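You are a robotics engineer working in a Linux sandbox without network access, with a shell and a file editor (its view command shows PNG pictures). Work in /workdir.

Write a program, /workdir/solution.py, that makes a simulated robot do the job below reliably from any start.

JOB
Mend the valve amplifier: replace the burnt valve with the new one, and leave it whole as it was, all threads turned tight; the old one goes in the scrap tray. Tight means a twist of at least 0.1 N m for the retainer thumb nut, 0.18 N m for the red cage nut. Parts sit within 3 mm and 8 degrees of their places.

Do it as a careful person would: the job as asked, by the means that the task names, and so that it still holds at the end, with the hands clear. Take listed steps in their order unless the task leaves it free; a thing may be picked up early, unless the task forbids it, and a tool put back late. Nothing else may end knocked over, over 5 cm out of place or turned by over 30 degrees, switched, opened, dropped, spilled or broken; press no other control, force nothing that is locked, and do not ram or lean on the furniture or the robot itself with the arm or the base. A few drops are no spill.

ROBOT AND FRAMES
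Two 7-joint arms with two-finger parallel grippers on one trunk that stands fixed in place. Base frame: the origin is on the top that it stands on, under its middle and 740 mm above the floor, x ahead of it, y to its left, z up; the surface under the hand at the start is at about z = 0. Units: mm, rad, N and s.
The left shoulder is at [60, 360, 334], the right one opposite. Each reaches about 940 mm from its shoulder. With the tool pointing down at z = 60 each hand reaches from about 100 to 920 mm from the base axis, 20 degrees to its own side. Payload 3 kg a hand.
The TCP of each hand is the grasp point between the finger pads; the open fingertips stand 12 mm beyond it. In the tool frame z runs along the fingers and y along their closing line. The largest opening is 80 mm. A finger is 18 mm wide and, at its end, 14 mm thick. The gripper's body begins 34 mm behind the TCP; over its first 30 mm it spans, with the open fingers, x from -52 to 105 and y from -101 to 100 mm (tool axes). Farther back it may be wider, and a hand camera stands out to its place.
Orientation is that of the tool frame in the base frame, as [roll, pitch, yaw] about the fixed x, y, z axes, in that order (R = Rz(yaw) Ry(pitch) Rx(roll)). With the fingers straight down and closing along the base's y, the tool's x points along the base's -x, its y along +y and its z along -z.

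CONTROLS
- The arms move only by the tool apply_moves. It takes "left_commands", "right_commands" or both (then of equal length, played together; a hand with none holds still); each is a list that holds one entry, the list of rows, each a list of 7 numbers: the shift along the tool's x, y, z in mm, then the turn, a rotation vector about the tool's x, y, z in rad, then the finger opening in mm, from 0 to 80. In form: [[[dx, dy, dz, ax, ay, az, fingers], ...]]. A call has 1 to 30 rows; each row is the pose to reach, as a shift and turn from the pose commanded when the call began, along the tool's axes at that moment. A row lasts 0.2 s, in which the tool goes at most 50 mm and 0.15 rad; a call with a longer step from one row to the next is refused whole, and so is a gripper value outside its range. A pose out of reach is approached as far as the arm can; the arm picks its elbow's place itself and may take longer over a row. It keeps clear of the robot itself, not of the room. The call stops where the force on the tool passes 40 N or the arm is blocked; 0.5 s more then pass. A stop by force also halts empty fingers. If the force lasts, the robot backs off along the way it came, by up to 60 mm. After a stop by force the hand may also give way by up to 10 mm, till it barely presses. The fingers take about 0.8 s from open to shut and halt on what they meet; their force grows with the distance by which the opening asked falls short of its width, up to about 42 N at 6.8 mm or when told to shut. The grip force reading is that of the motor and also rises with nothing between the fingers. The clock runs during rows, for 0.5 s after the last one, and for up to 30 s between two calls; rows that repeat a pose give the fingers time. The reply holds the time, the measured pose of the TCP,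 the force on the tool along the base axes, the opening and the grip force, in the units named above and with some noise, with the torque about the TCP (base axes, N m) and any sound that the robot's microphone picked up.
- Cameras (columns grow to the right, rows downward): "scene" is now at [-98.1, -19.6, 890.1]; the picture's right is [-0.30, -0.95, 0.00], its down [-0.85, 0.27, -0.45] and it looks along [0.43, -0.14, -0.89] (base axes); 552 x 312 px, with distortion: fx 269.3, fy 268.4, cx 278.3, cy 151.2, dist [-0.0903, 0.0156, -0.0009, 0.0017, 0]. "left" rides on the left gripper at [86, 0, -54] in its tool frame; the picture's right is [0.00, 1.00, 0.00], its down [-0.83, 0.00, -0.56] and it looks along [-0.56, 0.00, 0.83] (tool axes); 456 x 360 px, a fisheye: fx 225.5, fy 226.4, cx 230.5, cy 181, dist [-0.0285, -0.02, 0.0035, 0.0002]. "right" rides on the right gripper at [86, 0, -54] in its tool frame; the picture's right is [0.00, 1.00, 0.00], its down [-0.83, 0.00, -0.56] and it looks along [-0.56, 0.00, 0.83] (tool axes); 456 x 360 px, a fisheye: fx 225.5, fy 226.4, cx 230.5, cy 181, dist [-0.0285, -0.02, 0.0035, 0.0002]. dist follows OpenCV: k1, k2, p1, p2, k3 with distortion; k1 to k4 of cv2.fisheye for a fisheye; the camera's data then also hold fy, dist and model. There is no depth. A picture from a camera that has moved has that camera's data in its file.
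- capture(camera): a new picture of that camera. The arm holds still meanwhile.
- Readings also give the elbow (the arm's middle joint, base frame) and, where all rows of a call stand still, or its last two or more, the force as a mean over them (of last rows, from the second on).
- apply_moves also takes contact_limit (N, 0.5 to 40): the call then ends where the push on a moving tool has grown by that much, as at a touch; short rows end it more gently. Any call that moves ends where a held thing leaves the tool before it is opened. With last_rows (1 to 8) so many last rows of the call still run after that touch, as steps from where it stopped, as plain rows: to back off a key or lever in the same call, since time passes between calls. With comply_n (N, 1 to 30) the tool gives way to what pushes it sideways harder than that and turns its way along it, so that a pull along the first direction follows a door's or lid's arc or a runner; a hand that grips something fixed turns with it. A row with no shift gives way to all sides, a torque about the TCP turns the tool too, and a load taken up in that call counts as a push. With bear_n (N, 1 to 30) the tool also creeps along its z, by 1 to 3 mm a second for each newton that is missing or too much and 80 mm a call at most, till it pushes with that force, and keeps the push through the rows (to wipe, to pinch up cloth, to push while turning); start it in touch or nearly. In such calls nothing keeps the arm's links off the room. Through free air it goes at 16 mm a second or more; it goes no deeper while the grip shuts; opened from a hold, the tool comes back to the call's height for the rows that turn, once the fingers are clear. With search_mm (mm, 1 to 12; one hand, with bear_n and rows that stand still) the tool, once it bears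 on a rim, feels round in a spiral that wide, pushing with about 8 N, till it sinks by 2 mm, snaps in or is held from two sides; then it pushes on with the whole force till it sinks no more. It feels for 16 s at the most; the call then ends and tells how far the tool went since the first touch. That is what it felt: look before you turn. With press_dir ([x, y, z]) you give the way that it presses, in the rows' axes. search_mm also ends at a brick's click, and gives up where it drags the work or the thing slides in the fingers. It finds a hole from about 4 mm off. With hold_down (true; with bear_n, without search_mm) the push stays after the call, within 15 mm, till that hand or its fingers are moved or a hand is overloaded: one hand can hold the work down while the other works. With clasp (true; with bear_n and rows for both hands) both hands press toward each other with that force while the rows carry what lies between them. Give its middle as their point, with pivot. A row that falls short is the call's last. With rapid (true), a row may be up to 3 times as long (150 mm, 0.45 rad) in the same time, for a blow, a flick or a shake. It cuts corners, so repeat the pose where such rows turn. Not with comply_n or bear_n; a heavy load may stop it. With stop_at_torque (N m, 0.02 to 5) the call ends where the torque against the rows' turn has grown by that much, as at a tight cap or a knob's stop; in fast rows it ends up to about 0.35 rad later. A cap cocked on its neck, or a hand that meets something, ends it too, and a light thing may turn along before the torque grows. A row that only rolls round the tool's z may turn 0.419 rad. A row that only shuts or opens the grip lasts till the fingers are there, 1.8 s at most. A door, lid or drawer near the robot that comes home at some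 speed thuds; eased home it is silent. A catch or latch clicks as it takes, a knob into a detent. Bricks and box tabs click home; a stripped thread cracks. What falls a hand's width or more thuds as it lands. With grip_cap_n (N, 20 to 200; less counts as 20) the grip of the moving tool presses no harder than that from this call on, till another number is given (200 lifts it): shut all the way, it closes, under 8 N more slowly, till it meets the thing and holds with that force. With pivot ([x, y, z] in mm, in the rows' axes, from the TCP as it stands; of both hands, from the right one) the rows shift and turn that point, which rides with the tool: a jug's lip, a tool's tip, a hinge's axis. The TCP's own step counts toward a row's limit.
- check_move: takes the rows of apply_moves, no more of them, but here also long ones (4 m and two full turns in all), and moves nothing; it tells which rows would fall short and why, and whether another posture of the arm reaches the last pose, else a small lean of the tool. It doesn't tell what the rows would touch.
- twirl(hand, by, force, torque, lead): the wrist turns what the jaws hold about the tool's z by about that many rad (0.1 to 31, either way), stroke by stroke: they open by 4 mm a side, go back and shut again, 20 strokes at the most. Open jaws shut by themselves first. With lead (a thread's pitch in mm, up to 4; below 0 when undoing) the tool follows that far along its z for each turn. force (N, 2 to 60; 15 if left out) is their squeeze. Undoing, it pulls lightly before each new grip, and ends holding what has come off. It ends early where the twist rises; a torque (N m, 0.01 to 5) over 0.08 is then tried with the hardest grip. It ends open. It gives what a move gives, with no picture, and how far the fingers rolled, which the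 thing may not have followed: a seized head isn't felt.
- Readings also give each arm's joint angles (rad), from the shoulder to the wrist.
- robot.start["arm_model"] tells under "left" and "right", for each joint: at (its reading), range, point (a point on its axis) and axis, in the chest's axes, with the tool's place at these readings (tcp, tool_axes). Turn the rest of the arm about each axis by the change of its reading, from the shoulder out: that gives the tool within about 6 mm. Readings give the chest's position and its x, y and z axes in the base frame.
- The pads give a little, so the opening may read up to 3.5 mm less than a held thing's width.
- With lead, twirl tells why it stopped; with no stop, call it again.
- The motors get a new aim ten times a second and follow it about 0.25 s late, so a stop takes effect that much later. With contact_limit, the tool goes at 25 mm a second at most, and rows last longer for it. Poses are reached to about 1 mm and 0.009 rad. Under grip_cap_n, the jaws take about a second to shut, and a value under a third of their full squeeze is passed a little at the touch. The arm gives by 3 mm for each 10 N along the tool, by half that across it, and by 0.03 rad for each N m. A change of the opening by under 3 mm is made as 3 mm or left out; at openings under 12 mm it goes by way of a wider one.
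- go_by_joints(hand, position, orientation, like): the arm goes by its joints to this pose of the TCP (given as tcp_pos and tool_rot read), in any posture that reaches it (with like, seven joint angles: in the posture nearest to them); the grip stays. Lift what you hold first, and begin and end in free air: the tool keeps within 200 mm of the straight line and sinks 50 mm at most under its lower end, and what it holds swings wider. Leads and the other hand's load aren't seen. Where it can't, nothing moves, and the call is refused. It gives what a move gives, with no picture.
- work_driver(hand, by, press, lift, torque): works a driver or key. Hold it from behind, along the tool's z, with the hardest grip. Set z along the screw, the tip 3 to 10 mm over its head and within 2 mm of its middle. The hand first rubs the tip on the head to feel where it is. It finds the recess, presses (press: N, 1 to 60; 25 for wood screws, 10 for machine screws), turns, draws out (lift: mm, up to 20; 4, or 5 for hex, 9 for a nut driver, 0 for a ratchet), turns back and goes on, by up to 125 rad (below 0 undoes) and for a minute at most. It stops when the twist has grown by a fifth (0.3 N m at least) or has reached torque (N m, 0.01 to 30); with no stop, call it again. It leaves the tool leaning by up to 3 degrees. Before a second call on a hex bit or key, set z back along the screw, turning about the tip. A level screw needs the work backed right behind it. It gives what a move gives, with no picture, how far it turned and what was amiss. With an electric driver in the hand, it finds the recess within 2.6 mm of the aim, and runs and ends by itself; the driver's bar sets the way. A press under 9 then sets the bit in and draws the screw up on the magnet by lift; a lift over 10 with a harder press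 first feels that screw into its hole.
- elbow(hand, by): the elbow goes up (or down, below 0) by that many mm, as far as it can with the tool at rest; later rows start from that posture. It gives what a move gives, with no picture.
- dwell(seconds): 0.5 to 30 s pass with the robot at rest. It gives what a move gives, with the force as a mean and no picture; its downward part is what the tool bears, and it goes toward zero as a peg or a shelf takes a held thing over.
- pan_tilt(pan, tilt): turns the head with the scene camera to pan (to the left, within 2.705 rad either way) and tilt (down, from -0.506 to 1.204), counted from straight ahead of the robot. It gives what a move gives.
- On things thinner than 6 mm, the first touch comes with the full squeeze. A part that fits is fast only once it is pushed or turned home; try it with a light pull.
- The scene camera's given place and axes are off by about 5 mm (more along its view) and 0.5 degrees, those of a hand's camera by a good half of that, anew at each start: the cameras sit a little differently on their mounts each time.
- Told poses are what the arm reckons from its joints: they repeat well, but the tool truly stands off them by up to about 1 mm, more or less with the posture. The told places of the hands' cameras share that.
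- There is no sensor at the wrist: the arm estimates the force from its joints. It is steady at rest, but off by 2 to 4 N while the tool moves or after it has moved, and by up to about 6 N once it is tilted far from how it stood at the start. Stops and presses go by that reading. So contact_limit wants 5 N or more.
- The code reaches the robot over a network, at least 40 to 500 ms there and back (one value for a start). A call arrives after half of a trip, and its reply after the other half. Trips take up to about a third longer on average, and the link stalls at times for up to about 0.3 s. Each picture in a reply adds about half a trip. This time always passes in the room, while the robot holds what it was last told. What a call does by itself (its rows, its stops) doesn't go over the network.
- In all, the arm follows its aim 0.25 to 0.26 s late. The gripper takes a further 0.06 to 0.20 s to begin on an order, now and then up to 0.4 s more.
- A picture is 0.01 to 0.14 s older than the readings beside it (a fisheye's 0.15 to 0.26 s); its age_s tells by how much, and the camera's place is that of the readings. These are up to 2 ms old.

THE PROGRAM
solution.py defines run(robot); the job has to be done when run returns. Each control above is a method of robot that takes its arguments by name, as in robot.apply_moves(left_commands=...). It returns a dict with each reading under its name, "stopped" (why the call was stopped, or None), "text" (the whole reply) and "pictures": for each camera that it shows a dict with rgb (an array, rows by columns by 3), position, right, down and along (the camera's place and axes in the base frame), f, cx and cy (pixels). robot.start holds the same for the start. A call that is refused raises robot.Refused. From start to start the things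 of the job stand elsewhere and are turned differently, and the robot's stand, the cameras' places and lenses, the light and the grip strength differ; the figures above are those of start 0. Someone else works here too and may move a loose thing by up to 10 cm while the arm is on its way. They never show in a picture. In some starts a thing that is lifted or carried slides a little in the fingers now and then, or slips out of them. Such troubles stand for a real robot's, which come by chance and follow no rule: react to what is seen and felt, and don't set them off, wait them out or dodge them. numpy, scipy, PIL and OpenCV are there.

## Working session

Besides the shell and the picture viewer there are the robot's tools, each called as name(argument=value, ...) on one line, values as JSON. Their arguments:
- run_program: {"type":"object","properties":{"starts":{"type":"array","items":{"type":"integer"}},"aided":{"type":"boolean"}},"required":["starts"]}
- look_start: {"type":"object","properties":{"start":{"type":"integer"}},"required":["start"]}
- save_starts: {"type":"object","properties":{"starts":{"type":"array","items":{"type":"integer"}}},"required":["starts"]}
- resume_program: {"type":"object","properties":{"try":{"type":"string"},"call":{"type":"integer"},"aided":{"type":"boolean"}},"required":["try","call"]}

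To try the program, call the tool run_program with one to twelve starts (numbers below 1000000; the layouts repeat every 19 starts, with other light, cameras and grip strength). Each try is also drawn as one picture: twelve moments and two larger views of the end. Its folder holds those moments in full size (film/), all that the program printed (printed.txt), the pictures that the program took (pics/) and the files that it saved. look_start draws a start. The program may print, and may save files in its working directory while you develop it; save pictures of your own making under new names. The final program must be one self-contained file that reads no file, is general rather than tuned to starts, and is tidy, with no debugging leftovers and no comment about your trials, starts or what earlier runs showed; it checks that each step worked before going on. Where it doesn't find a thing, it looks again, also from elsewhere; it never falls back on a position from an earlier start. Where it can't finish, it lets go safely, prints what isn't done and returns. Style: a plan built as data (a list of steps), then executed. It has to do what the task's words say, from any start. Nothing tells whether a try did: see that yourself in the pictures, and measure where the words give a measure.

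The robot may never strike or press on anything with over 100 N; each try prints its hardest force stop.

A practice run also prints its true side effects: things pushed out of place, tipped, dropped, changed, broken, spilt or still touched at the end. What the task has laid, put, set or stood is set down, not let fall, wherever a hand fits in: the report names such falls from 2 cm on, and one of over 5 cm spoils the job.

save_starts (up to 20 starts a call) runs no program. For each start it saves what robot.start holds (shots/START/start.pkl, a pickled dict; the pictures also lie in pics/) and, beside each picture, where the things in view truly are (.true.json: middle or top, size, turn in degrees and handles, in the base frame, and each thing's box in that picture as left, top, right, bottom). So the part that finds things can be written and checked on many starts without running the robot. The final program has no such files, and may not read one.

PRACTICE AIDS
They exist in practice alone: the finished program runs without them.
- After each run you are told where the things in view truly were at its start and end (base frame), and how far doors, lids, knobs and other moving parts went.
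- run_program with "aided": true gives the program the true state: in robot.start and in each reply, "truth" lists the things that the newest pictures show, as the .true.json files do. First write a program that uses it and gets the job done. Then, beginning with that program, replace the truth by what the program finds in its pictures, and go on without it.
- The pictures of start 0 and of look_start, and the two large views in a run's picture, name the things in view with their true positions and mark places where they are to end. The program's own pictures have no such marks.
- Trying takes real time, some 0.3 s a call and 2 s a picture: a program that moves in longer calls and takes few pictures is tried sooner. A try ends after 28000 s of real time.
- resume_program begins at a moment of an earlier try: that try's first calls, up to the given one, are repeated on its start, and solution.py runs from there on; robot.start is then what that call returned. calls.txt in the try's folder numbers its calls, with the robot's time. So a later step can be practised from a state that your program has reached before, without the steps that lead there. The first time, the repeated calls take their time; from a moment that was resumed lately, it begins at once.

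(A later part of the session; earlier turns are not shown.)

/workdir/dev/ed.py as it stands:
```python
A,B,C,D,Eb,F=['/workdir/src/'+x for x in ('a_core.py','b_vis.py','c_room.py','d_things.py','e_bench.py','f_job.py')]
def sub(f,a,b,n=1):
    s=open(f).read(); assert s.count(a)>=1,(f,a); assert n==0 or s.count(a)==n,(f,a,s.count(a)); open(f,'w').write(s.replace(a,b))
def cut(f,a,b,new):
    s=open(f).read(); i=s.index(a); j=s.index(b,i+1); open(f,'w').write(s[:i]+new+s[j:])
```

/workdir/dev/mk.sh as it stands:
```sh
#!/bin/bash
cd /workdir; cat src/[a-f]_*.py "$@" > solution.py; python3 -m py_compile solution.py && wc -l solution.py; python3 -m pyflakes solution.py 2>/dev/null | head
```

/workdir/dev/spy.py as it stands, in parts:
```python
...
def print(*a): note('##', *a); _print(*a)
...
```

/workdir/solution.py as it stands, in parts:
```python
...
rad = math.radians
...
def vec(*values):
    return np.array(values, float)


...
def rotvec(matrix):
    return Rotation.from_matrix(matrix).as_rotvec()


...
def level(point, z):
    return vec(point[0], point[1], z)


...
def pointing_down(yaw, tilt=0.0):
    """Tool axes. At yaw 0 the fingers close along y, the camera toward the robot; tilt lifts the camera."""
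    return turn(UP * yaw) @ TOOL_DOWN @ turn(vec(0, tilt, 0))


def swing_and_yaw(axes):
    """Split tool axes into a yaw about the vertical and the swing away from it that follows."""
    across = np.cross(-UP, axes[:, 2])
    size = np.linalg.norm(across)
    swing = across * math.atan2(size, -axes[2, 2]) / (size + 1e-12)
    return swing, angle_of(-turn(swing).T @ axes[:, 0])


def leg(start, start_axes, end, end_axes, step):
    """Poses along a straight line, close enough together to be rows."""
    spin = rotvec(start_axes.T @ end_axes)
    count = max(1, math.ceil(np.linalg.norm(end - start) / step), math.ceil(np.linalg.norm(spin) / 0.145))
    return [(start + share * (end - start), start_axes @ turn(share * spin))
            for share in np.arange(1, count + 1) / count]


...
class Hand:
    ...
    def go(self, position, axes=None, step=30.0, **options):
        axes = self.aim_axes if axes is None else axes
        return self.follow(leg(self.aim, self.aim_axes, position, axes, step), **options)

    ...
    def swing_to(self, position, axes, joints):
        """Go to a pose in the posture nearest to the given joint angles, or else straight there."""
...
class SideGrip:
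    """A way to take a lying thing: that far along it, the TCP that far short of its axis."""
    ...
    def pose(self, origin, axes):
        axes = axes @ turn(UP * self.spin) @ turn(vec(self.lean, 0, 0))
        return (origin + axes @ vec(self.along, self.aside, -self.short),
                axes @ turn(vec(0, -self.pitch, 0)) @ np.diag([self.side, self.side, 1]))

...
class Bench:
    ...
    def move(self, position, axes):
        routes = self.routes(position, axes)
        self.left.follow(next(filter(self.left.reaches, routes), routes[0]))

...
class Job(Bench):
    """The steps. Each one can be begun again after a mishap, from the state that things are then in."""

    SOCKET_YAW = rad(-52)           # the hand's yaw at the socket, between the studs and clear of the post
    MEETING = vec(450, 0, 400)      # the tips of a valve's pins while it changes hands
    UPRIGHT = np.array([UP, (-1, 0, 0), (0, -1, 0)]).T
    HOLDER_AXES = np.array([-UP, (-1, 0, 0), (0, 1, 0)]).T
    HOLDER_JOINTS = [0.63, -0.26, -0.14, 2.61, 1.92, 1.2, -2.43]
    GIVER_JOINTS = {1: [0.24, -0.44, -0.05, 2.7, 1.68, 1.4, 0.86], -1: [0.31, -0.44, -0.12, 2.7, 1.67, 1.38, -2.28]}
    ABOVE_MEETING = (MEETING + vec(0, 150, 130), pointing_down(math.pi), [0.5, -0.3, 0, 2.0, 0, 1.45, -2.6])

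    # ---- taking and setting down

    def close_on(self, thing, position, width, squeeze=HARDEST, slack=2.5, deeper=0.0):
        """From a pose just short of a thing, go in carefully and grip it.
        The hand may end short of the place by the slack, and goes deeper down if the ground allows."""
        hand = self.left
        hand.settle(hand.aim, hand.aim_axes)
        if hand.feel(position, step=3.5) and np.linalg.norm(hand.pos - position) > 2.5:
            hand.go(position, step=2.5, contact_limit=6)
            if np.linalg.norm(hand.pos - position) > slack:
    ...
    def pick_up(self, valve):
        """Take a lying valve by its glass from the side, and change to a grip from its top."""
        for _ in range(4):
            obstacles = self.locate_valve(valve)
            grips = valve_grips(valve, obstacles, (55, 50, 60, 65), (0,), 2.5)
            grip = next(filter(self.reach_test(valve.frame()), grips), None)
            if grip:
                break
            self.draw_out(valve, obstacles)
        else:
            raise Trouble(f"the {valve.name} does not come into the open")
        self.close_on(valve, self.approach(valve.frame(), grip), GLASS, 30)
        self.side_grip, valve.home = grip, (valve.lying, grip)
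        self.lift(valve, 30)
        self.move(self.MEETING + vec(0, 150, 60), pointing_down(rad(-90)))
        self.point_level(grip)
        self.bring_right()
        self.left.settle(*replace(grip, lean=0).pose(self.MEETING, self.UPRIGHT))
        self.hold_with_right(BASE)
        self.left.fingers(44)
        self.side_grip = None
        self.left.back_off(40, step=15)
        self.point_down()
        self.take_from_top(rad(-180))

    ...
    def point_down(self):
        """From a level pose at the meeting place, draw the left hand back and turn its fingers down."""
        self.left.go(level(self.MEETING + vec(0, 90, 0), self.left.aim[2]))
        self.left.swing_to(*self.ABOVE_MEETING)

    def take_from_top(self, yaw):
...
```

run_program(starts=[149,144,146,151], aided=true)

```text
start 149: the program ran to its end; ended at 361 s after 193 calls; force stops 0; side effects: none; picture: runs/044_start149/film.png
truly, at the start (base frame, mm): valve cage middle [254.0, 62.0, 107.0], turned -90.0 degrees; new valve middle [171.0, -111.0, 15.0], turned -162.0 degrees; red cage nut middle [254.0, 62.0, 170.0], turned -90.0 degrees; scrap top [406.0, 313.0, 4.0], turned -94.0 degrees; leaflet middle [523.0, -29.0, 133.0], turned -93.0 degrees; scrap tray middle [406.0, 313.0, 15.0], turned -94.0 degrees; red bar magnet middle [371.0, -283.0, 13.0], turned -90.0 degrees
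truly, at the end (base frame, mm): valve cage middle [254.0, 62.0, 107.0], turned -90.0 degrees; new valve middle [389.0, 307.0, 19.0], turned -31.0 degrees; red cage nut middle [254.0, 62.0, 170.0], turned -90.0 degrees; burnt valve middle [254.0, -3.0, 96.0], turned -90.0 degrees; scrap top [406.0, 313.0, 4.0], turned -94.0 degrees; scrap tray middle [406.0, 313.0, 15.0], turned -94.0 degrees; leaflet middle [570.0, -560.0, 133.0], turned -90.0 degrees; black coil middle [306.0, -775.0, 15.0], turned -90.0 degrees; valve amplifier middle [299.0, 60.0, 87.0], turned -90.0 degrees; cream coil middle [364.0, -775.0, 15.0], turned -90.0 degrees; pole piece board middle [286.0, -775.0, 9.0], turned -90.0 degrees; valve amplifier volume knob middle [203.0, 122.0, 32.0], turned to 0.0 degrees (shut 0.0, open 300.0); blue bar magnet middle [371.0, -387.0, 13.0], turned -90.0 degrees
truly, parts that move: valve amplifier tone knob turns from 0 (shut) to 300 (open) degrees: 0 at the start, 0 to 0 on the way, 0 at the end; valve amplifier volume knob turns from 0 (shut) to 300 (open) degrees: 0 at the start, 0 to 0 on the way, 0 at the end
picked [ 171. -113.   15.] 283 SideGrip(along=55, side=1, pitch=0.0, lean=0.0, short=np.float64(0.11015596622432167), gap=36, width=28.0, spin=0.0, tip=0.0, aside=0.0) 146.2
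Mishap: test.
Mishap while freeing the hands: the left arm falls short.
picked [ 170. -112.   15.] 282 SideGrip(along=55, side=1, pitch=0.0, lean=0.0, short=np.float64(0.11015596622431989), gap=36, width=28.0, spin=0.0, tip=0.0, aside=0.0) 328.1
True 357.9

start 144: the program ran to its end; ended at 518 s after 290 calls; force stops 0; side effects: none; picture: runs/044_start144/film.png
truly, at the start (base frame, mm): valve cage middle [254.0, -38.0, 107.0], turned -90.0 degrees; new valve middle [339.0, -276.0, 15.0], turned 12.0 degrees; red cage nut middle [254.0, -38.0, 170.0], turned -90.0 degrees; burnt valve middle [254.0, -103.0, 96.0], turned -90.0 degrees; scrap top [306.0, 231.0, 4.0], turned -82.0 degrees; leaflet middle [549.0, 27.0, 133.0], turned -86.0 degrees; red bar magnet middle [371.0, -383.0, 13.0], turned -90.0 degrees
truly, at the end (base frame, mm): valve cage middle [254.0, -38.0, 107.0], turned -90.0 degrees; new valve middle [423.0, 62.0, 15.0], turned -167.0 degrees; red cage nut middle [254.0, -38.0, 170.0], turned -90.0 degrees; burnt valve middle [254.0, -103.0, 96.0], turned -90.0 degrees; scrap top [306.0, 231.0, 4.0], turned -82.0 degrees; leaflet middle [553.0, 27.0, 133.0], turned -87.0 degrees; valve amplifier middle [299.0, -40.0, 87.0], turned -90.0 degrees; valve amplifier volume knob middle [203.0, 22.0, 32.0], turned to 0.0 degrees (shut 0.0, open 300.0); valve amplifier tone knob middle [203.0, -35.0, 32.0], turned to 0.0 degrees (shut 0.0, open 300.0); scrap tray middle [306.0, 231.0, 15.0], turned -82.0 degrees; blue bar magnet middle [371.0, -487.0, 13.0], turned -90.0 degrees; leaflet middle [570.0, -660.0, 133.0], turned -90.0 degrees; brass base plate middle [298.0, -435.0, 31.0], turned -90.0 degrees; pickup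 cover middle [198.0, -435.0, 25.0], turned -90.0 degrees; cover board middle [281.0, -435.0, 8.0], turned -90.0 degrees; valve holding block middle [273.0, -260.0, 11.0], turned -112.0 degrees
truly, parts that move: valve amplifier tone knob turns from 0 (shut) to 300 (open) degrees: 0 at the start, 0 to 0 on the way, 0 at the end; valve amplifier volume knob turns from 0 (shut) to 300 (open) degrees: 0 at the start, 0 to 0 on the way, 0 at the end
picked [ 364. -261.   15.] 97 SideGrip(along=55, side=1, pitch=-0.2617993877991494, lean=0.0, short=np.float64(1.7157504681063793), gap=36, width=28.0, spin=0.0, tip=0.0, aside=0.0) 191.2
Mishap: test.
Mishap while freeing the hands: the left arm falls short.
Mishap while freeing the hands: the left arm falls short.
Mishap: there is no room for the fingers at the new valve.
Mishap: there is no room for the fingers at the new valve.
Mishap: there is no room for the fingers at the new valve.
Mishap: there is no room for the fingers at the new valve.
Mishap: there is no room for the fingers at the new valve.
Mishap: there is no room for the fingers at the new valve.
False 516.8

start 146: the program ran to its end; ended at 438 s after 240 calls; force stops 0; side effects: none; picture: runs/044_start146/film.png
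truly, at the start (base frame, mm): valve cage middle [254.0, 112.0, 107.0], turned -90.0 degrees; new valve middle [143.0, 58.0, 15.0], turned -84.0 degrees; red cage nut middle [254.0, 112.0, 170.0], turned -90.0 degrees; burnt valve middle [254.0, 47.0, 96.0], turned -90.0 degrees; scrap top [323.0, 374.0, 4.0], turned -128.0 degrees; leaflet middle [552.0, 223.0, 133.0], turned -91.0 degrees; valve amplifier middle [298.0, 110.0, 87.0], turned -90.0 degrees
truly, at the end (base frame, mm): valve cage middle [254.0, 112.0, 107.0], turned -90.0 degrees; new valve middle [357.0, 354.0, 19.0], turned 157.0 degrees; red cage nut middle [254.0, 112.0, 170.0], turned -90.0 degrees; scrap top [323.0, 374.0, 4.0], turned -128.0 degrees; scrap tray middle [323.0, 374.0, 15.0], turned -128.0 degrees; leaflet middle [552.0, 223.0, 133.0], turned -91.0 degrees; black coil middle [306.0, -725.0, 15.0], turned -90.0 degrees; cream coil middle [364.0, -725.0, 15.0], turned -90.0 degrees; valve amplifier volume knob middle [203.0, 172.0, 32.0], turned to 0.0 degrees (shut 0.0, open 300.0); pole piece board middle [286.0, -725.0, 9.0], turned -90.0 degrees; leaflet middle [570.0, -510.0, 133.0], turned -90.0 degrees; valve amplifier middle [298.0, 110.0, 87.0], turned -90.0 degrees; valve amplifier tone knob middle [203.0, 115.0, 32.0], turned to 0.0 degrees (shut 0.0, open 300.0)
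truly, parts that move: valve amplifier tone knob turns from 0 (shut) to 300 (open) degrees: 0 at the start, 0 to 0 on the way, 0 at the end; valve amplifier volume knob turns from 0 (shut) to 300 (open) degrees: 0 at the start, 0 to 0 on the way, 0 at the end
picked [124.  80.  15.] 358 SideGrip(along=50, side=-1, pitch=-0.2617993877991494, lean=0.2617993877991494, short=np.float64(9.632438258395247), gap=36, width=28.0, spin=0.0, tip=0.0, aside=0.0) 213.8
Mishap: test.
picked [121.  83.  15.] 356 SideGrip(along=50, side=-1, pitch=0.0, lean=0.13962634015954636, short=np.float64(4.285199677318544), gap=36, width=28.0, spin=0.0, tip=0.0, aside=0.0) 401.3
True 435.0

start 151: the program ran to its end; ended at 395 s after 294 calls; force stops 0; side effects: none; picture: runs/044_start151/film.png
truly, at the start (base frame, mm): valve cage middle [254.0, -38.0, 107.0], turned -90.0 degrees; new valve middle [187.0, -248.0, 15.0], turned -11.0 degrees; red cage nut middle [254.0, -38.0, 170.0], turned -90.0 degrees; scrap top [291.0, 238.0, 4.0], turned -118.0 degrees; leaflet middle [505.0, 13.0, 133.0], turned -90.0 degrees; red bar magnet middle [371.0, -383.0, 13.0], turned -90.0 degrees; brass base plate middle [298.0, -435.0, 31.0], turned -90.0 degrees; blue bar magnet middle [371.0, -487.0, 13.0], turned -90.0 degrees; cover board middle [281.0, -435.0, 8.0], turned -90.0 degrees; pickup cover middle [198.0, -435.0, 25.0], turned -90.0 degrees; valve holding block middle [238.0, -258.0, 11.0], turned -91.0 degrees
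truly, at the end (base frame, mm): valve cage middle [254.0, -38.0, 107.0], turned -90.0 degrees; new valve middle [274.0, 237.0, 19.0], turned -27.0 degrees; red cage nut middle [254.0, -38.0, 170.0], turned -90.0 degrees; scrap top [291.0, 238.0, 4.0], turned -118.0 degrees; scrap tray middle [291.0, 238.0, 15.0], turned -118.0 degrees; leaflet middle [505.0, 13.0, 133.0], turned -90.0 degrees; blue bar magnet middle [371.0, -487.0, 13.0], turned -90.0 degrees; valve amplifier volume knob middle [203.0, 22.0, 32.0], turned to 0.0 degrees (shut 0.0, open 300.0); brass base plate middle [298.0, -435.0, 31.0], turned -90.0 degrees; leaflet middle [570.0, -660.0, 133.0], turned -90.0 degrees; pickup cover middle [198.0, -435.0, 25.0], turned -90.0 degrees; cover board middle [281.0, -435.0, 8.0], turned -90.0 degrees; valve amplifier middle [299.0, -40.0, 87.0], turned -90.0 degrees; valve amplifier tone knob middle [203.0, -35.0, 32.0], turned to 0.0 degrees (shut 0.0, open 300.0); red bar magnet middle [371.0, -383.0, 13.0], turned -90.0 degrees
truly, parts that move: valve amplifier tone knob turns from 0 (shut) to 300 (open) degrees: 0 at the start, 0 to 0 on the way, 0 at the end; valve amplifier volume knob turns from 0 (shut) to 300 (open) degrees: 0 at the start, 0 to 0 on the way, 0 at the end
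picked [ 152. -220.   15.] 73 SideGrip(along=50, side=1, pitch=0.0, lean=0.0, short=0.0, gap=36, width=28.0, spin=0.0, tip=0.0, aside=0.0) 196.0
Mishap: test.
Mishap while freeing the hands: the left arm falls short.
picked [ 148. -221.   15.] 75 SideGrip(along=55, side=1, pitch=0.0, lean=0.0, short=np.float64(0.11015596622432167), gap=36, width=28.0, spin=0.0, tip=0.0, aside=0.0) 363.9
True 392.7
```

```bash
cd /workdir; for s in 149 144 146 151; do echo == $s; python3 - $s <<'E'
import sys,re
s=sys.argv[1]; t0={'149':146,'144':191,'146':213,'151':196}[s]
L=[l.split() for l in open(f'/workdir/runs/044_start{s}/calls.txt')]
prev=0; out=[]
for l in L:
    t=float(l[1])
    if t0<t<t0+125: out.append(f"{l[0]}:{l[3][:5]}@{t:.0f}({t-prev:.1f})")
    prev=t
print(' '.join(out))
E
done; python3 - <<'E'
from PIL import Image
import glob
W=Image.new('RGB',(1280,1200))
for k,s in enumerate((149,144)):
    W.paste(Image.open(f'/workdir/runs/044_start{s}/film.png').crop((0,0,1280,600)),(0,600*k))
W.save('/workdir/dev/v044.png')
E
```

```text
== 149
88:apply@146(1.2) 89:apply@148(1.3) 90:apply@149(1.5) 91:apply@150(1.3) 92:go_by@154(4.0) 93:check@155(0.3) 94:apply@160(5.3) 95:check@160(0.3) 96:apply@165(5.1) 97:apply@166(0.9) 98:go_by@170(4.2) 99:apply@172(1.5) 100:apply@174(2.1) 101:apply@176(1.8) 102:apply@177(1.1) 103:apply@179(1.7) 104:go_by@181(2.1) 105:go_by@187(6.5) 106:apply@188(1.2) 107:apply@190(1.5) 108:apply@193(2.9) 109:apply@195(1.8) 110:apply@196(1.1) 111:apply@197(1.3) 112:apply@198(1.0) 113:apply@199(1.3) 114:go_by@203(4.0) 115:apply@205(1.3) 116:apply@208(3.0) 117:apply@209(1.4) 118:go_by@216(7.4) 119:apply@222(6.1) 120:apply@227(4.4) 121:apply@229(1.7) 122:apply@230(1.1) 123:check@230(0.3) 124:apply@236(5.9) 125:apply@237(1.5) 126:captu@238(0.3) 127:check@238(0.3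) 128:apply@240(2.3) 129:captu@240(0.2) 130:check@241(0.4) 131:apply@243(2.2) 132:captu@243(0.2) 133:check@244(0.5) 134:apply@247(3.1) 135:captu@247(0.2) 136:check@247(0.3) 137:apply@252(5.1) 138:captu@253(0.2) 139:check@253(0.3) 140:apply@258(4.8) 141:captu@258(0.2) 142:check@259(0.9) 143:check@259(0.2) 144:check@259(0.3) 145:apply@266(6.7) 146:apply@268(1.6) 147:apply@269(1.6) 148:apply@271(1.5)
== 144
110:apply@191(1.3) 111:apply@193(1.4) 112:apply@194(1.5) 113:apply@195(1.3) 114:go_by@199(4.0) 115:check@200(0.3) 116:apply@205(4.9) 117:check@205(0.3) 118:apply@210(4.9) 119:apply@211(0.9) 120:go_by@215(4.2) 121:apply@216(1.6) 122:apply@219(2.1) 123:apply@221(2.2) 124:apply@222(1.2) 125:apply@224(1.7) 126:go_by@225(1.5) 127:go_by@231(5.8) 128:apply@232(1.1) 129:apply@234(1.6) 130:apply@235(1.5) 131:apply@237(1.5) 132:apply@240(3.0) 133:apply@241(1.3) 134:apply@242(1.3) 135:apply@244(1.4) 136:apply@245(0.9) 137:apply@246(1.3) 138:go_by@250(4.0) 139:apply@251(1.3) 140:apply@254(2.9) 141:apply@255(1.0) 142:apply@262(6.7) 143:apply@269(6.8) 144:apply@272(3.7) 145:apply@274(1.2) 146:apply@275(1.1) 147:apply@277(2.5) 148:go_by@284(7.0) 149:check@284(0.3) 150:apply@288(3.9) 151:captu@288(0.2) 152:check@289(0.4) 153:apply@291(2.3) 154:captu@292(0.3) 155:check@292(0.3) 156:apply@294(2.1) 157:captu@294(0.3) 158:check@295(0.5) 159:apply@298(3.4) 160:captu@298(0.2) 161:check@299(0.4) 162:apply@301(2.3) 163:captu@301(0.2) 164:check@302(0.4) 165:apply@306(4.3) 166:captu@306(0.3) 167:check@307(0.7) 168:apply@313(6.2) 169:captu@313(0.2) 170:check@314(0.4)
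== 146
134:apply@214(1.5) 135:apply@215(1.4) 136:apply@217(1.5) 137:apply@218(1.6) 138:go_by@222(4.2) 139:check@223(0.4) 140:apply@228(5.6) 141:check@229(0.5) 142:apply@234(5.1) 143:apply@235(1.2) 144:go_by@240(4.4) 145:apply@241(1.7) 146:apply@244(2.4) 147:apply@246(1.9) 148:apply@247(1.4) 149:apply@249(1.9) 150:go_by@251(1.8) 151:go_by@254(3.3) 152:apply@256(1.4) 153:apply@257(1.7) 154:apply@260(3.2) 155:apply@262(2.0) 156:apply@264(1.4) 157:apply@265(1.5) 158:apply@266(1.1) 159:apply@268(1.6) 160:go_by@272(4.2) 161:apply@274(1.6) 162:go_by@277(3.6) 163:apply@283(5.4) 164:apply@288(4.8) 165:apply@292(4.6) 166:apply@294(1.4) 167:apply@295(1.3) 168:apply@298(3.3) 169:go_by@304(6.1) 170:check@305(0.4) 171:apply@309(4.3) 172:captu@310(0.5) 173:check@310(0.7) 174:apply@313(2.5) 175:captu@313(0.5) 176:check@314(0.6) 177:apply@316(2.4) 178:captu@317(0.4) 179:check@318(0.9) 180:apply@322(4.2) 181:captu@322(0.4) 182:check@323(0.7) 183:check@323(0.4) 184:check@324(0.4) 185:check@324(0.5) 186:check@324(0.4) 187:check@325(0.4) 188:check@325(0.5) 189:check@326(0.5) 190:check@326(0.4) 191:check@327(0.5) 192:apply@332(5.3) 193:captu@332(0.4) 194:check@333(0.7)
== 151
184:apply@197(1.2) 185:apply@198(1.3) 186:apply@200(1.3) 187:go_by@204(3.9) 188:check@204(0.1) 189:apply@209(4.9) 190:check@209(0.2) 191:apply@214(4.8) 192:apply@215(0.9) 193:go_by@219(4.1) 194:apply@220(1.5) 195:apply@222(1.4) 196:apply@223(1.5) 197:apply@225(2.0) 198:apply@227(2.2) 199:apply@228(1.2) 200:apply@230(1.7) 201:go_by@232(1.4) 202:go_by@237(5.7) 203:apply@238(1.1) 204:apply@240(1.4) 205:apply@241(1.5) 206:apply@243(1.4) 207:apply@246(2.9) 208:apply@247(1.5) 209:apply@248(1.1) 210:apply@249(1.2) 211:apply@250(0.9) 212:apply@252(1.3) 213:go_by@256(3.9) 214:apply@257(1.4) 215:apply@260(2.9) 216:apply@261(1.2) 217:go_by@268(7.4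) 218:apply@275(6.2) 219:apply@279(4.4) 220:apply@281(1.6) 221:apply@282(1.0) 222:check@282(0.2) 223:apply@285(3.4) 224:captu@285(0.2) 225:check@286(0.2) 226:apply@288(2.3) 227:captu@288(0.2) 228:check@288(0.2) 229:apply@290(2.1) 230:captu@290(0.1) 231:check@291(0.6) 232:check@291(0.2) 233:check@291(0.1) 234:check@292(0.2) 235:apply@296(4.3) 236:captu@296(0.1) 237:check@296(0.3) 238:apply@300(3.4) 239:captu@300(0.2) 240:check@300(0.3) 241:check@300(0.1) 242:check@300(0.2) 243:check@301(0.2) 244:check@301(0.2) 245:check@301(0.1) 246:check@301(0.2) 247:apply@303(2.0) 248:captu@303(0.2) 249:check@304(0.8) 250:check@304(0.2) 251:check@305(0.2) 252:apply@310(5.8) 253:apply@312(1.5) 254:apply@315(2.9) 255:apply@316(1.2) 256:apply@318(1.9) 257:check@318(0.2)
```

View /workdir/dev/v044.png

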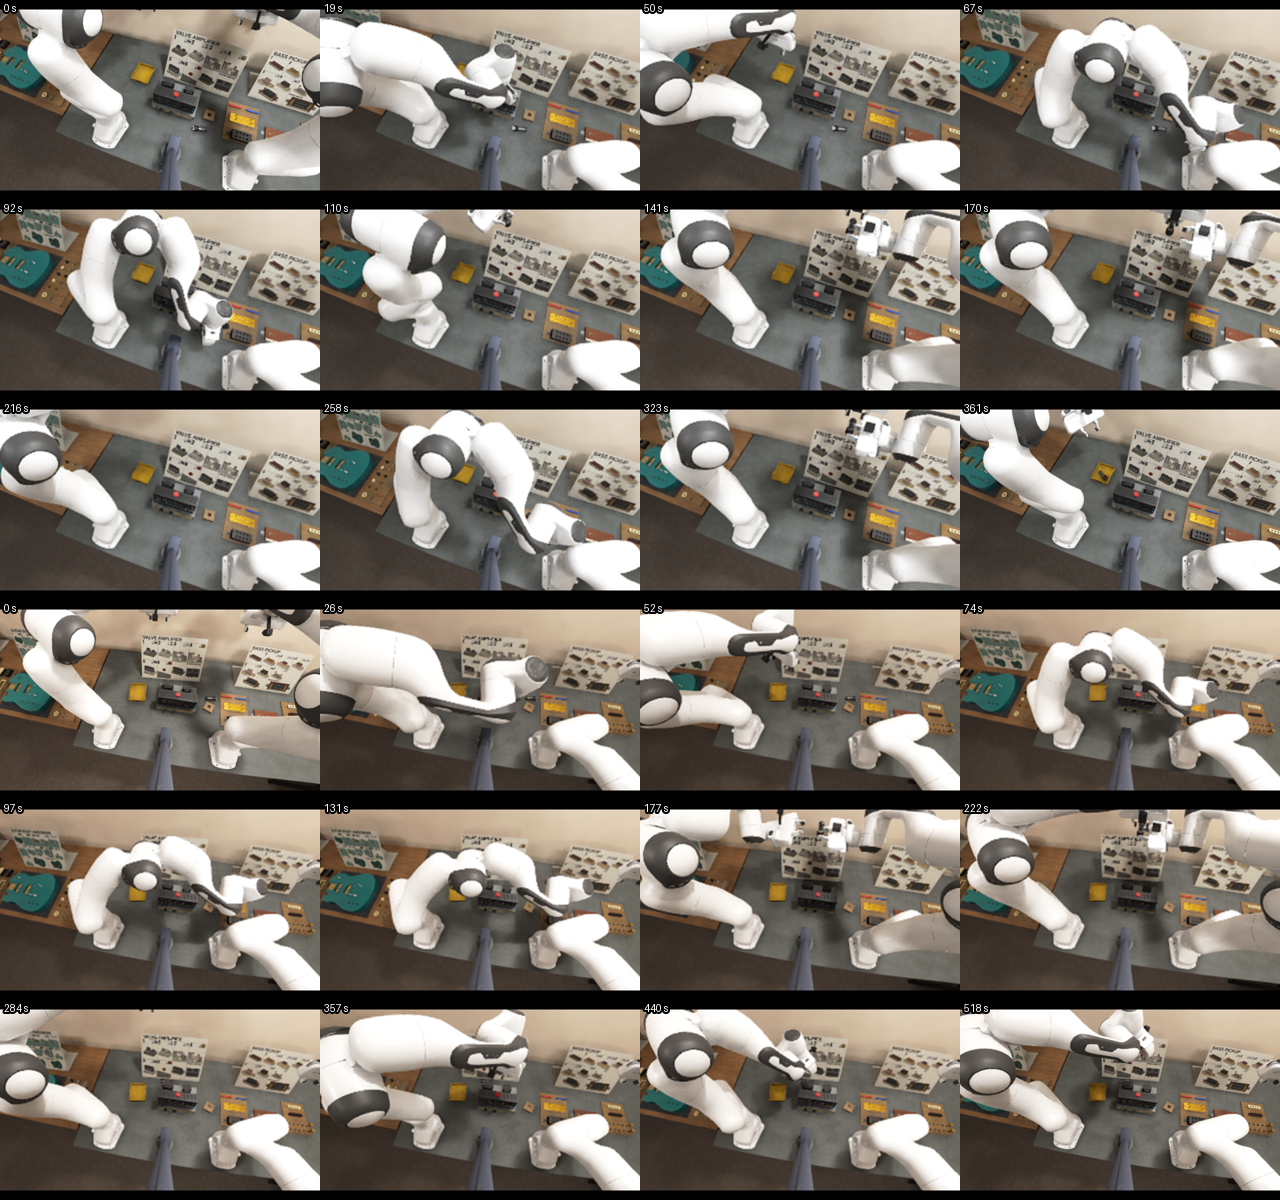

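```bash
cd /workdir; for s in 149 144 151; do echo == $s; python3 - $s <<'E'
import sys,re
s=sys.argv[1]; t0={'149':146,'144':191,'146':213,'151':196}[s]
L=[l.split() for l in open(f'/workdir/runs/044_start{s}/calls.txt')]
prev=0; out=[]
for l in L:
    t=float(l[1])
    if t0-52<t<t0+1: out.append(f"{l[0]}:{l[3][:5]}@{t:.0f}({t-prev:.1f})")
    prev=t
print(' '.join(out))
E
done; grep -h -B1 -A1 "pick_up.swing_to\|pick_up.*go_by\|point_down" runs/040_start13*/log.txt runs/040_start12[5-9]/log.txt | cut -c1-210 | head -24; grep -h "fit_new_valve.pick_up" runs/040_start130/log.txt | cut -c1-200 | head -24
```

```text
== 149
65:apply@95(2.9) 66:apply@96(1.3) 67:apply@98(2.0) 68:check@98(0.3) 69:apply@104(5.5) 70:apply@106(1.9) 71:apply@110(4.6) 72:apply@112(1.5) 73:apply@113(1.4) 74:go_by@118(4.4) 75:apply@120(2.1) 76:apply@121(1.5) 77:apply@123(1.6) 78:apply@124(1.5) 79:apply@127(2.1) 80:apply@128(1.8) 81:apply@130(1.1) 82:apply@131(1.3) 83:apply@132(1.2) 84:go_by@138(5.8) 85:apply@141(3.0) 86:apply@142(1.5) 87:apply@145(2.7) 88:apply@146(1.2)
== 144
87:apply@139(4.1) 88:apply@141(1.5) 89:apply@142(1.6) 90:apply@145(2.7) 91:apply@147(1.9) 92:apply@149(1.9) 93:check@149(0.3) 94:apply@154(4.5) 95:go_by@158(4.9) 96:apply@160(1.4) 97:go_by@164(4.2) 98:apply@166(2.1) 99:apply@168(1.5) 100:apply@169(1.6) 101:apply@171(2.1) 102:apply@174(2.2) 103:apply@175(1.2) 104:apply@176(1.3) 105:apply@177(1.2) 106:go_by@183(5.5) 107:apply@186(2.9) 108:apply@187(1.6) 109:apply@190(2.7) 110:apply@191(1.3)
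== 151
160:apply@147(2.9) 161:apply@148(1.2) 162:apply@150(1.9) 163:check@150(0.1) 164:apply@155(5.1) 165:go_by@160(4.8) 166:apply@161(1.2) 167:go_by@165(4.2) 168:apply@167(2.0) 169:apply@169(1.5) 170:apply@170(1.4) 171:apply@172(1.5) 172:apply@174(2.1) 173:apply@176(2.1) 174:apply@177(1.1) 175:apply@178(1.2) 176:apply@179(1.1) 177:go_by@185(5.6) 178:apply@188(2.9) 179:apply@189(1.5) 180:apply@191(1.4) 181:apply@192(1.5) 182:apply@195(2.7) 183:apply@196(1.2)
341 t600 _probe.fit_new_valve.pick_up.move L [449.7, 150.1, 459.8] yaw -90 tilt 0 F [1.0, -0.4, 1.0] Tz -0.32 w 27.3 30.0 q [-0.1, -0.4, 0.5, 2.1, 0.2, 1.4, -1.2] ez652   
342 _probe.fit_new_valve.pick_up.swing_to go_by_joints REFUSED it found no way there; nothing moved
343 t605 _probe.fit_new_valve.pick_up.swing_to L [450.2, 101.3, 455.9] yaw 45 tilt 85 F [-0.6, 8.4, 1.9] Tz 0.28 w 27.3 29.6 q [-0.3, -0.2, 0.4, 2.3, 1.4, 1.8, 0.6] ez658   
344 t606 _probe.fit_new_valve.pick_up.swing_to L [449.9, 90.8, 454.9] yaw 90 tilt 90 F [-0.5, 7.5, 0.9] Tz -0.02 w 27.3 29.1 q [-0.3, -0.4, 0.4, 2.6, 1.8, 1.6, 1.0] ez654   
345 t607 _probe.fit_new_valve.pick_up.bring_right.fingers R [299.8, -599.7, 399.8] yaw -0 tilt 0 F [1.1, -2.1, 1.0] Tz -0.02 w 51.9 0.2 q [0.4, -1.1, -0.8, 2.5, -0.7, 1.6, -0.1] ez522   
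--
354 t624 _probe.fit_new_valve.pick_up.back_off L [450.3, 40.2, 455.5] yaw 90 tilt 90 F [-0.4, 4.4, 1.6] Tz -0.04 w 44.1 0.1 q [-0.2, -0.4, 0.5, 2.5, 1.9, 1.5, 1.0] ez654   
355 t625 _probe.fit_new_valve.pick_up.point_down L [450.4, 90.3, 455.5] yaw 90 tilt 90 F [-0.8, 4.4, 1.8] Tz -0.15 w 44.1 0.0 q [-0.3, -0.4, 0.4, 2.6, 1.8, 1.6, 1.0] ez654   
356 t631 _probe.fit_new_valve.pick_up.point_down.swing_to L [450.1, 150.0, 530.3] yaw 180 tilt 0 F [0.1, 0.9, 0.1] Tz -0.34 w 44.1 0.1 q [0.5, -0.3, -0.0, 1.9, -0.0, 1.6, -2.6] ez659   
357 t634 _probe.fit_new_valve.pick_up.take_from_top.travel L [449.8, -0.2, 503.0] yaw -180 tilt 0 F [-1.3, -0.3, 3.7] Tz -0.22 w 41.2 0.0 q [0.6, -0.1, 0.1, 1.7, 0.0, 1.5, -2.4] ez656   
--
378 t642 _probe.fit_new_valve.pick_up.move L [449.6, 150.9, 459.1] yaw -90 tilt 0 F [1.4, -1.0, -0.8] Tz -0.18 w 27.3 26.6 q [-0.2, -0.4, 0.5, 2.1, 0.2, 1.4, -1.3] ez650   
379 _probe.fit_new_valve.pick_up.swing_to go_by_joints REFUSED it found no way there; nothing moved
380 t646 _probe.fit_new_valve.pick_up.swing_to L [449.5, 102.9, 454.6] yaw 45 tilt 86 F [-1.0, 2.3, -2.6] Tz 0.06 w 27.2 26.9 q [-0.3, -0.2, 0.4, 2.3, 1.4, 1.8, 0.6] ez658   
381 t648 _probe.fit_new_valve.pick_up.swing_to L [449.9, 93.3, 453.6] yaw 91 tilt 90 F [-0.1, 0.6, -3.2] Tz -0.08 w 27.2 26.6 q [-0.4, -0.4, 0.5, 2.6, 1.8, 1.6, 1.0] ez652   
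382 t649 _probe.fit_new_valve.pick_up.bring_right.fingers R [299.7, -599.4, 399.2] yaw 0 tilt 0 F [1.4, 1.3, 1.8] Tz -0.06 w 52.0 0.0 q [0.4, -1.1, -0.8, 2.5, -0.7, 1.6, -0.1] ez522   
--
390 t663 _probe.fit_new_valve.pick_up.back_off L [450.3, 40.2, 445.0] yaw 89 tilt 105 F [-1.6, 0.3, -0.6] Tz 0.15 w 44.2 0.1 q [-0.2, -0.3, 0.5, 2.6, 2.0, 1.7, 0.8] ez658   
391 t664 _probe.fit_new_valve.pick_up.point_down L [449.9, 89.5, 444.5] yaw 89 tilt 105 F [-1.3, -0.5, -2.6] Tz -0.17 w 44.2 0.0 q [-0.3, -0.3, 0.5, 2.6, 1.9, 1.8, 0.8] ez658   
392 t670 _probe.fit_new_valve.pick_up.point_down.swing_to L [449.6, 150.1, 530.1] yaw -180 tilt 0 F [0.5, 0.1, -0.1] Tz -0.15 w 44.2 0.1 q [0.5, -0.4, 0.0, 1.9, 0.0, 1.6, -2.6] ez659   
393 t672 _probe.fit_new_valve.pick_up.take_from_top.travel L [449.5, -0.2, 502.5] yaw 180 tilt 0 F [2.4, 1.5, 0.3] Tz -0.1 w 41.2 0.1 q [0.6, -0.1, 0.2, 1.7, 0.0, 1.5, -2.4] ez656   
--
368 t624 _probe.fit_new_valve.pick_up.move L [449.0, 150.6, 460.7] yaw -90 tilt 0 F [-2.2, 0.7, 1.5] Tz -0.04 w 27.6 24.6 q [0.5, -0.4, -0.0, 2.1, -0.0, 1.4, -1.1] ez658   
369 t629 _probe.fit_new_valve.pick_up.swing_to L [449.9, 94.5, 455.3] yaw 90 tilt 90 F [-2.5, 0.9, -0.4] Tz 0.31 w 27.6 24.6 q [0.3, -0.4, -0.1, 2.6, 1.7, 1.4, 1.0] ez658   
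311 t557 _probe.fit_new_valve.pick_up.locate_valve.seek.views_round.overlook.move_to_first L [277.9, -121.5, 309.4] yaw -66 tilt 15 F [1.8, -0.9, 0.2] Tz -0.21 w 43.8 0.1 q [1.4, 0.1, -0.2, 1.9, 0.0, 
312 _probe.fit_new_valve.pick_up.locate_valve.seek.views_round.overlook PIC left [251.0, -58.0, 384.0]
314 t560 _probe.fit_new_valve.pick_up.locate_valve.seek.views_round.overlook.move_to_first L [273.5, -223.2, 309.4] yaw -70 tilt 15 F [1.1, -1.5, 2.6] Tz -0.25 w 43.8 0.0 q [1.4, 0.4, -0.2, 1.5, 0.1, 
315 _probe.fit_new_valve.pick_up.locate_valve.seek.views_round.overlook PIC left [251.0, -158.0, 384.0]
317 t562 _probe.fit_new_valve.pick_up.locate_valve.seek.views_round.overlook.move_to_first L [303.7, -171.4, 309.7] yaw -65 tilt 15 F [-0.1, -2.2, -1.0] Tz -0.4 w 43.8 0.1 q [1.4, 0.3, -0.3, 1.7, 0.1,
318 _probe.fit_new_valve.pick_up.locate_valve.seek.views_round.overlook PIC left [276.0, -108.0, 385.0]
320 t566 _probe.fit_new_valve.pick_up.locate_valve.seek.examine.views_round.overlook.move_to_first L [165.1, -138.6, 140.0] yaw -78 tilt 15 F [1.2, -1.7, 2.3] Tz -0.05 w 43.8 0.0 q [1.5, 0.3, -0.2, 2.
321 _probe.fit_new_valve.pick_up.locate_valve.seek.examine.views_round.overlook PIC left [152.0, -71.0, 215.0]
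323 t570 _probe.fit_new_valve.pick_up.locate_valve.seek.examine.views_round.overlook.move_to_first L [162.6, -221.3, 140.1] yaw -80 tilt 15 F [1.0, 1.4, 1.2] Tz -0.32 w 43.8 0.1 q [1.1, 0.5, 0.4, 1.8,
324 _probe.fit_new_valve.pick_up.locate_valve.seek.examine.views_round.overlook PIC left [151.0, -153.0, 215.0]
326 t572 _probe.fit_new_valve.pick_up.locate_valve.seek.examine.views_round.overlook.move_to_first L [187.1, -179.1, 139.9] yaw -77 tilt 15 F [0.2, -1.6, 0.7] Tz -0.4 w 43.8 0.1 q [1.0, 0.4, 0.3, 2.0,
327 _probe.fit_new_valve.pick_up.locate_valve.seek.examine.views_round.overlook PIC left [172.0, -111.0, 214.0]
331 t579 _probe.fit_new_valve.pick_up.outer.approach.move L [177.1, -137.1, 189.5] yaw 139 tilt 5 F [1.6, -0.5, 0.9] Tz -0.33 w 35.7 0.1 q [0.6, 0.2, 0.7, 2.3, -0.2, 0.8, -2.4] ez633   
332 t582 _probe.fit_new_valve.pick_up.outer.approach.move L [174.1, -125.9, 49.7] yaw 101 tilt 2 F [0.8, -0.2, 2.1] Tz -0.17 w 35.7 0.0 q [0.7, 0.5, 0.5, 2.3, -0.6, 0.5, -2.8] ez577   
333 t584 _probe.fit_new_valve.pick_up.close_on.settle L [174.2, -125.9, 49.6] yaw 101 tilt 2 F [0.4, 0.6, 4.1] Tz -0.08 w 35.7 0.1 q [0.7, 0.5, 0.5, 2.3, -0.6, 0.5, -2.8] ez577   
334 t585 _probe.fit_new_valve.pick_up.close_on.settle L [174.3, -125.9, 50.5] yaw 101 tilt 2 F [0.3, -0.5, 1.3] Tz -0.13 w 35.7 0.0 q [0.7, 0.5, 0.5, 2.3, -0.6, 0.5, -2.8] ez578   
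335 t587 _probe.fit_new_valve.pick_up.close_on.settle L [174.3, -125.5, 50.6] yaw 101 tilt 2 F [0.1, 0.0, 2.8] Tz -0.26 w 35.7 0.0 q [0.7, 0.5, 0.5, 2.3, -0.6, 0.5, -2.8] ez578   
336 t590 _probe.fit_new_valve.pick_up.close_on.feel L [174.0, -123.7, 14.7] yaw 101 tilt 2 F [0.6, -1.3, 2.8] Tz -0.21 w 35.7 0.0 q [0.8, 0.6, 0.5, 2.3, -0.6, 0.4, -2.7] ez556 {'contact_limit': 8}  
337 t591 _probe.fit_new_valve.pick_up.close_on.grip.fingers L [174.0, -123.7, 14.9] yaw 101 tilt 2 F [0.6, -1.5, 2.7] Tz -0.2 w 27.3 28.8 q [0.8, 0.6, 0.5, 2.3, -0.6, 0.4, -2.7] ez556 {'grip_cap_n': 3
338 t593 _probe.fit_new_valve.pick_up.lift L [173.8, -124.0, 44.9] yaw 101 tilt 2 F [-0.1, -0.6, -0.1] Tz -0.43 w 27.3 29.3 q [0.7, 0.5, 0.5, 2.3, -0.6, 0.5, -2.8] ez575   
340 t598 _probe.fit_new_valve.pick_up.move L [410.8, 112.0, 415.6] yaw -114 tilt 1 F [-1.5, -0.5, 0.6] Tz -0.34 w 27.3 30.0 q [0.0, -0.5, 0.5, 2.3, 0.2, 1.3, -1.6] ez649   
341 t600 _probe.fit_new_valve.pick_up.move L [449.7, 150.1, 459.8] yaw -90 tilt 0 F [1.0, -0.4, 1.0] Tz -0.32 w 27.3 30.0 q [-0.1, -0.4, 0.5, 2.1, 0.2, 1.4, -1.2] ez652   
342 _probe.fit_new_valve.pick_up.swing_to go_by_joints REFUSED it found no way there; nothing moved
343 t605 _probe.fit_new_valve.pick_up.swing_to L [450.2, 101.3, 455.9] yaw 45 tilt 85 F [-0.6, 8.4, 1.9] Tz 0.28 w 27.3 29.6 q [-0.3, -0.2, 0.4, 2.3, 1.4, 1.8, 0.6] ez658   
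```

```bash
cd /workdir; cat > dev/e146.py <<'E'
import sys; sys.path.insert(0,'/workdir/dev')
from ed import *
sub(F,'''pointing_down(math.pi), [0.5, -0.3, 0, 2.0, 0, 1.45, -2.6])
''','''pointing_down(math.pi), [0.5, -0.3, 0, 2.0, 0, 1.45, -2.6])
    # Less than half a turn from either level pose, so that the straight way to them suits the wrist.
    BESIDE_MEETING = (MEETING + vec(0, 150, 60), pointing_down(rad(-80)), [0.3, -0.4, 0.2, 2.1, 0.1, 1.4, -1.0])
''')
sub(F,'''        self.move(self.MEETING + vec(0, 150, 60), pointing_down(rad(-90)))
''','''        self.move(*self.BESIDE_MEETING[:2])
''')
sub(F,'''        self.left.go(level(self.MEETING + vec(0, 90, 0), self.left.aim[2]))
        self.left.swing_to(*self.ABOVE_MEETING)
''','''        self.left.go(level(self.MEETING + vec(0, 90, 0), self.left.aim[2]))
        self.left.swing_to(*(self.BESIDE_MEETING if self.left.carried_width else self.ABOVE_MEETING))
''')
E
python3 dev/e146.py; dev/mk.sh; awk 'length>120' solution.py; cp solution.py dev/clean_045.py; tail -12 solution.py; python3 - <<'E'
import sys; sys.path.insert(0,'/workdir')
from solution import *
for side in (1,-1):
  for pitch in (0,15,-15,30):
    a=SideGrip(55,side,rad(pitch)).pose(Job.MEETING,Job.UPRIGHT)[1]; b=Job.BESIDE_MEETING[1]
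    L=leg(vec(0,0,0),a,vec(0,0,0),b,30)
    print(side,pitch,round(math.degrees(np.linalg.norm(rotvec(a.T@b)))),[round(math.degrees(swing_and_yaw(x)[1])) for _,x in L[::4]])
E
for d in runs/043_* runs/044_*; do echo $d $(stat -c %y $d/pics/000_left.png | cut -c12-19) $(stat -c %y $d/film.png | cut -c12-19); done
```

```text
2017 solution.py
    ("take the hands clear", Job.draw_back),
]


def run(robot):
    job = Job(robot)
    for number, (_, step, *names) in enumerate(PLAN):
        if not job.attempt(step, *names):
            job.attempt(Job.draw_back)
            print("Not done: " + "; ".join(title for title, *_ in PLAN[number:-1]) + ".")
            return
    print("The amplifier is mended.")
1 0 173 [78, 35, -1, -31, -56, -80]
1 15 172 [80, 40, 5, -26, -54, -80]
1 -15 174 [77, 28, -9, -37, -60, -80]
1 30 171 [81, 44, 10, -22, -52, -80]
-1 0 90 [-89, -85, -81]
-1 15 76 [-89, -84, -81]
-1 -15 105 [-89, -85, -82, -80]
-1 30 61 [-89, -83]
runs/043_start143 00:00:00 00:00:00
runs/043_start144 00:00:00 00:00:00
runs/043_start145 00:00:00 00:00:00
runs/043_start146 00:00:00 00:00:00
runs/043_start147 00:00:00 00:00:00
runs/043_start148 00:00:00 00:00:00
runs/043_start149 00:00:00 00:00:00
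runs/043_start150 00:00:00 00:00:00
runs/043_start151 00:00:00 00:00:00
runs/043_start152 00:00:00 00:00:00
runs/044_start144 00:00:00 00:00:00
runs/044_start146 00:00:00 00:00:00
runs/044_start149 00:00:00 00:00:00
runs/044_start151 00:00:00 00:00:00
```

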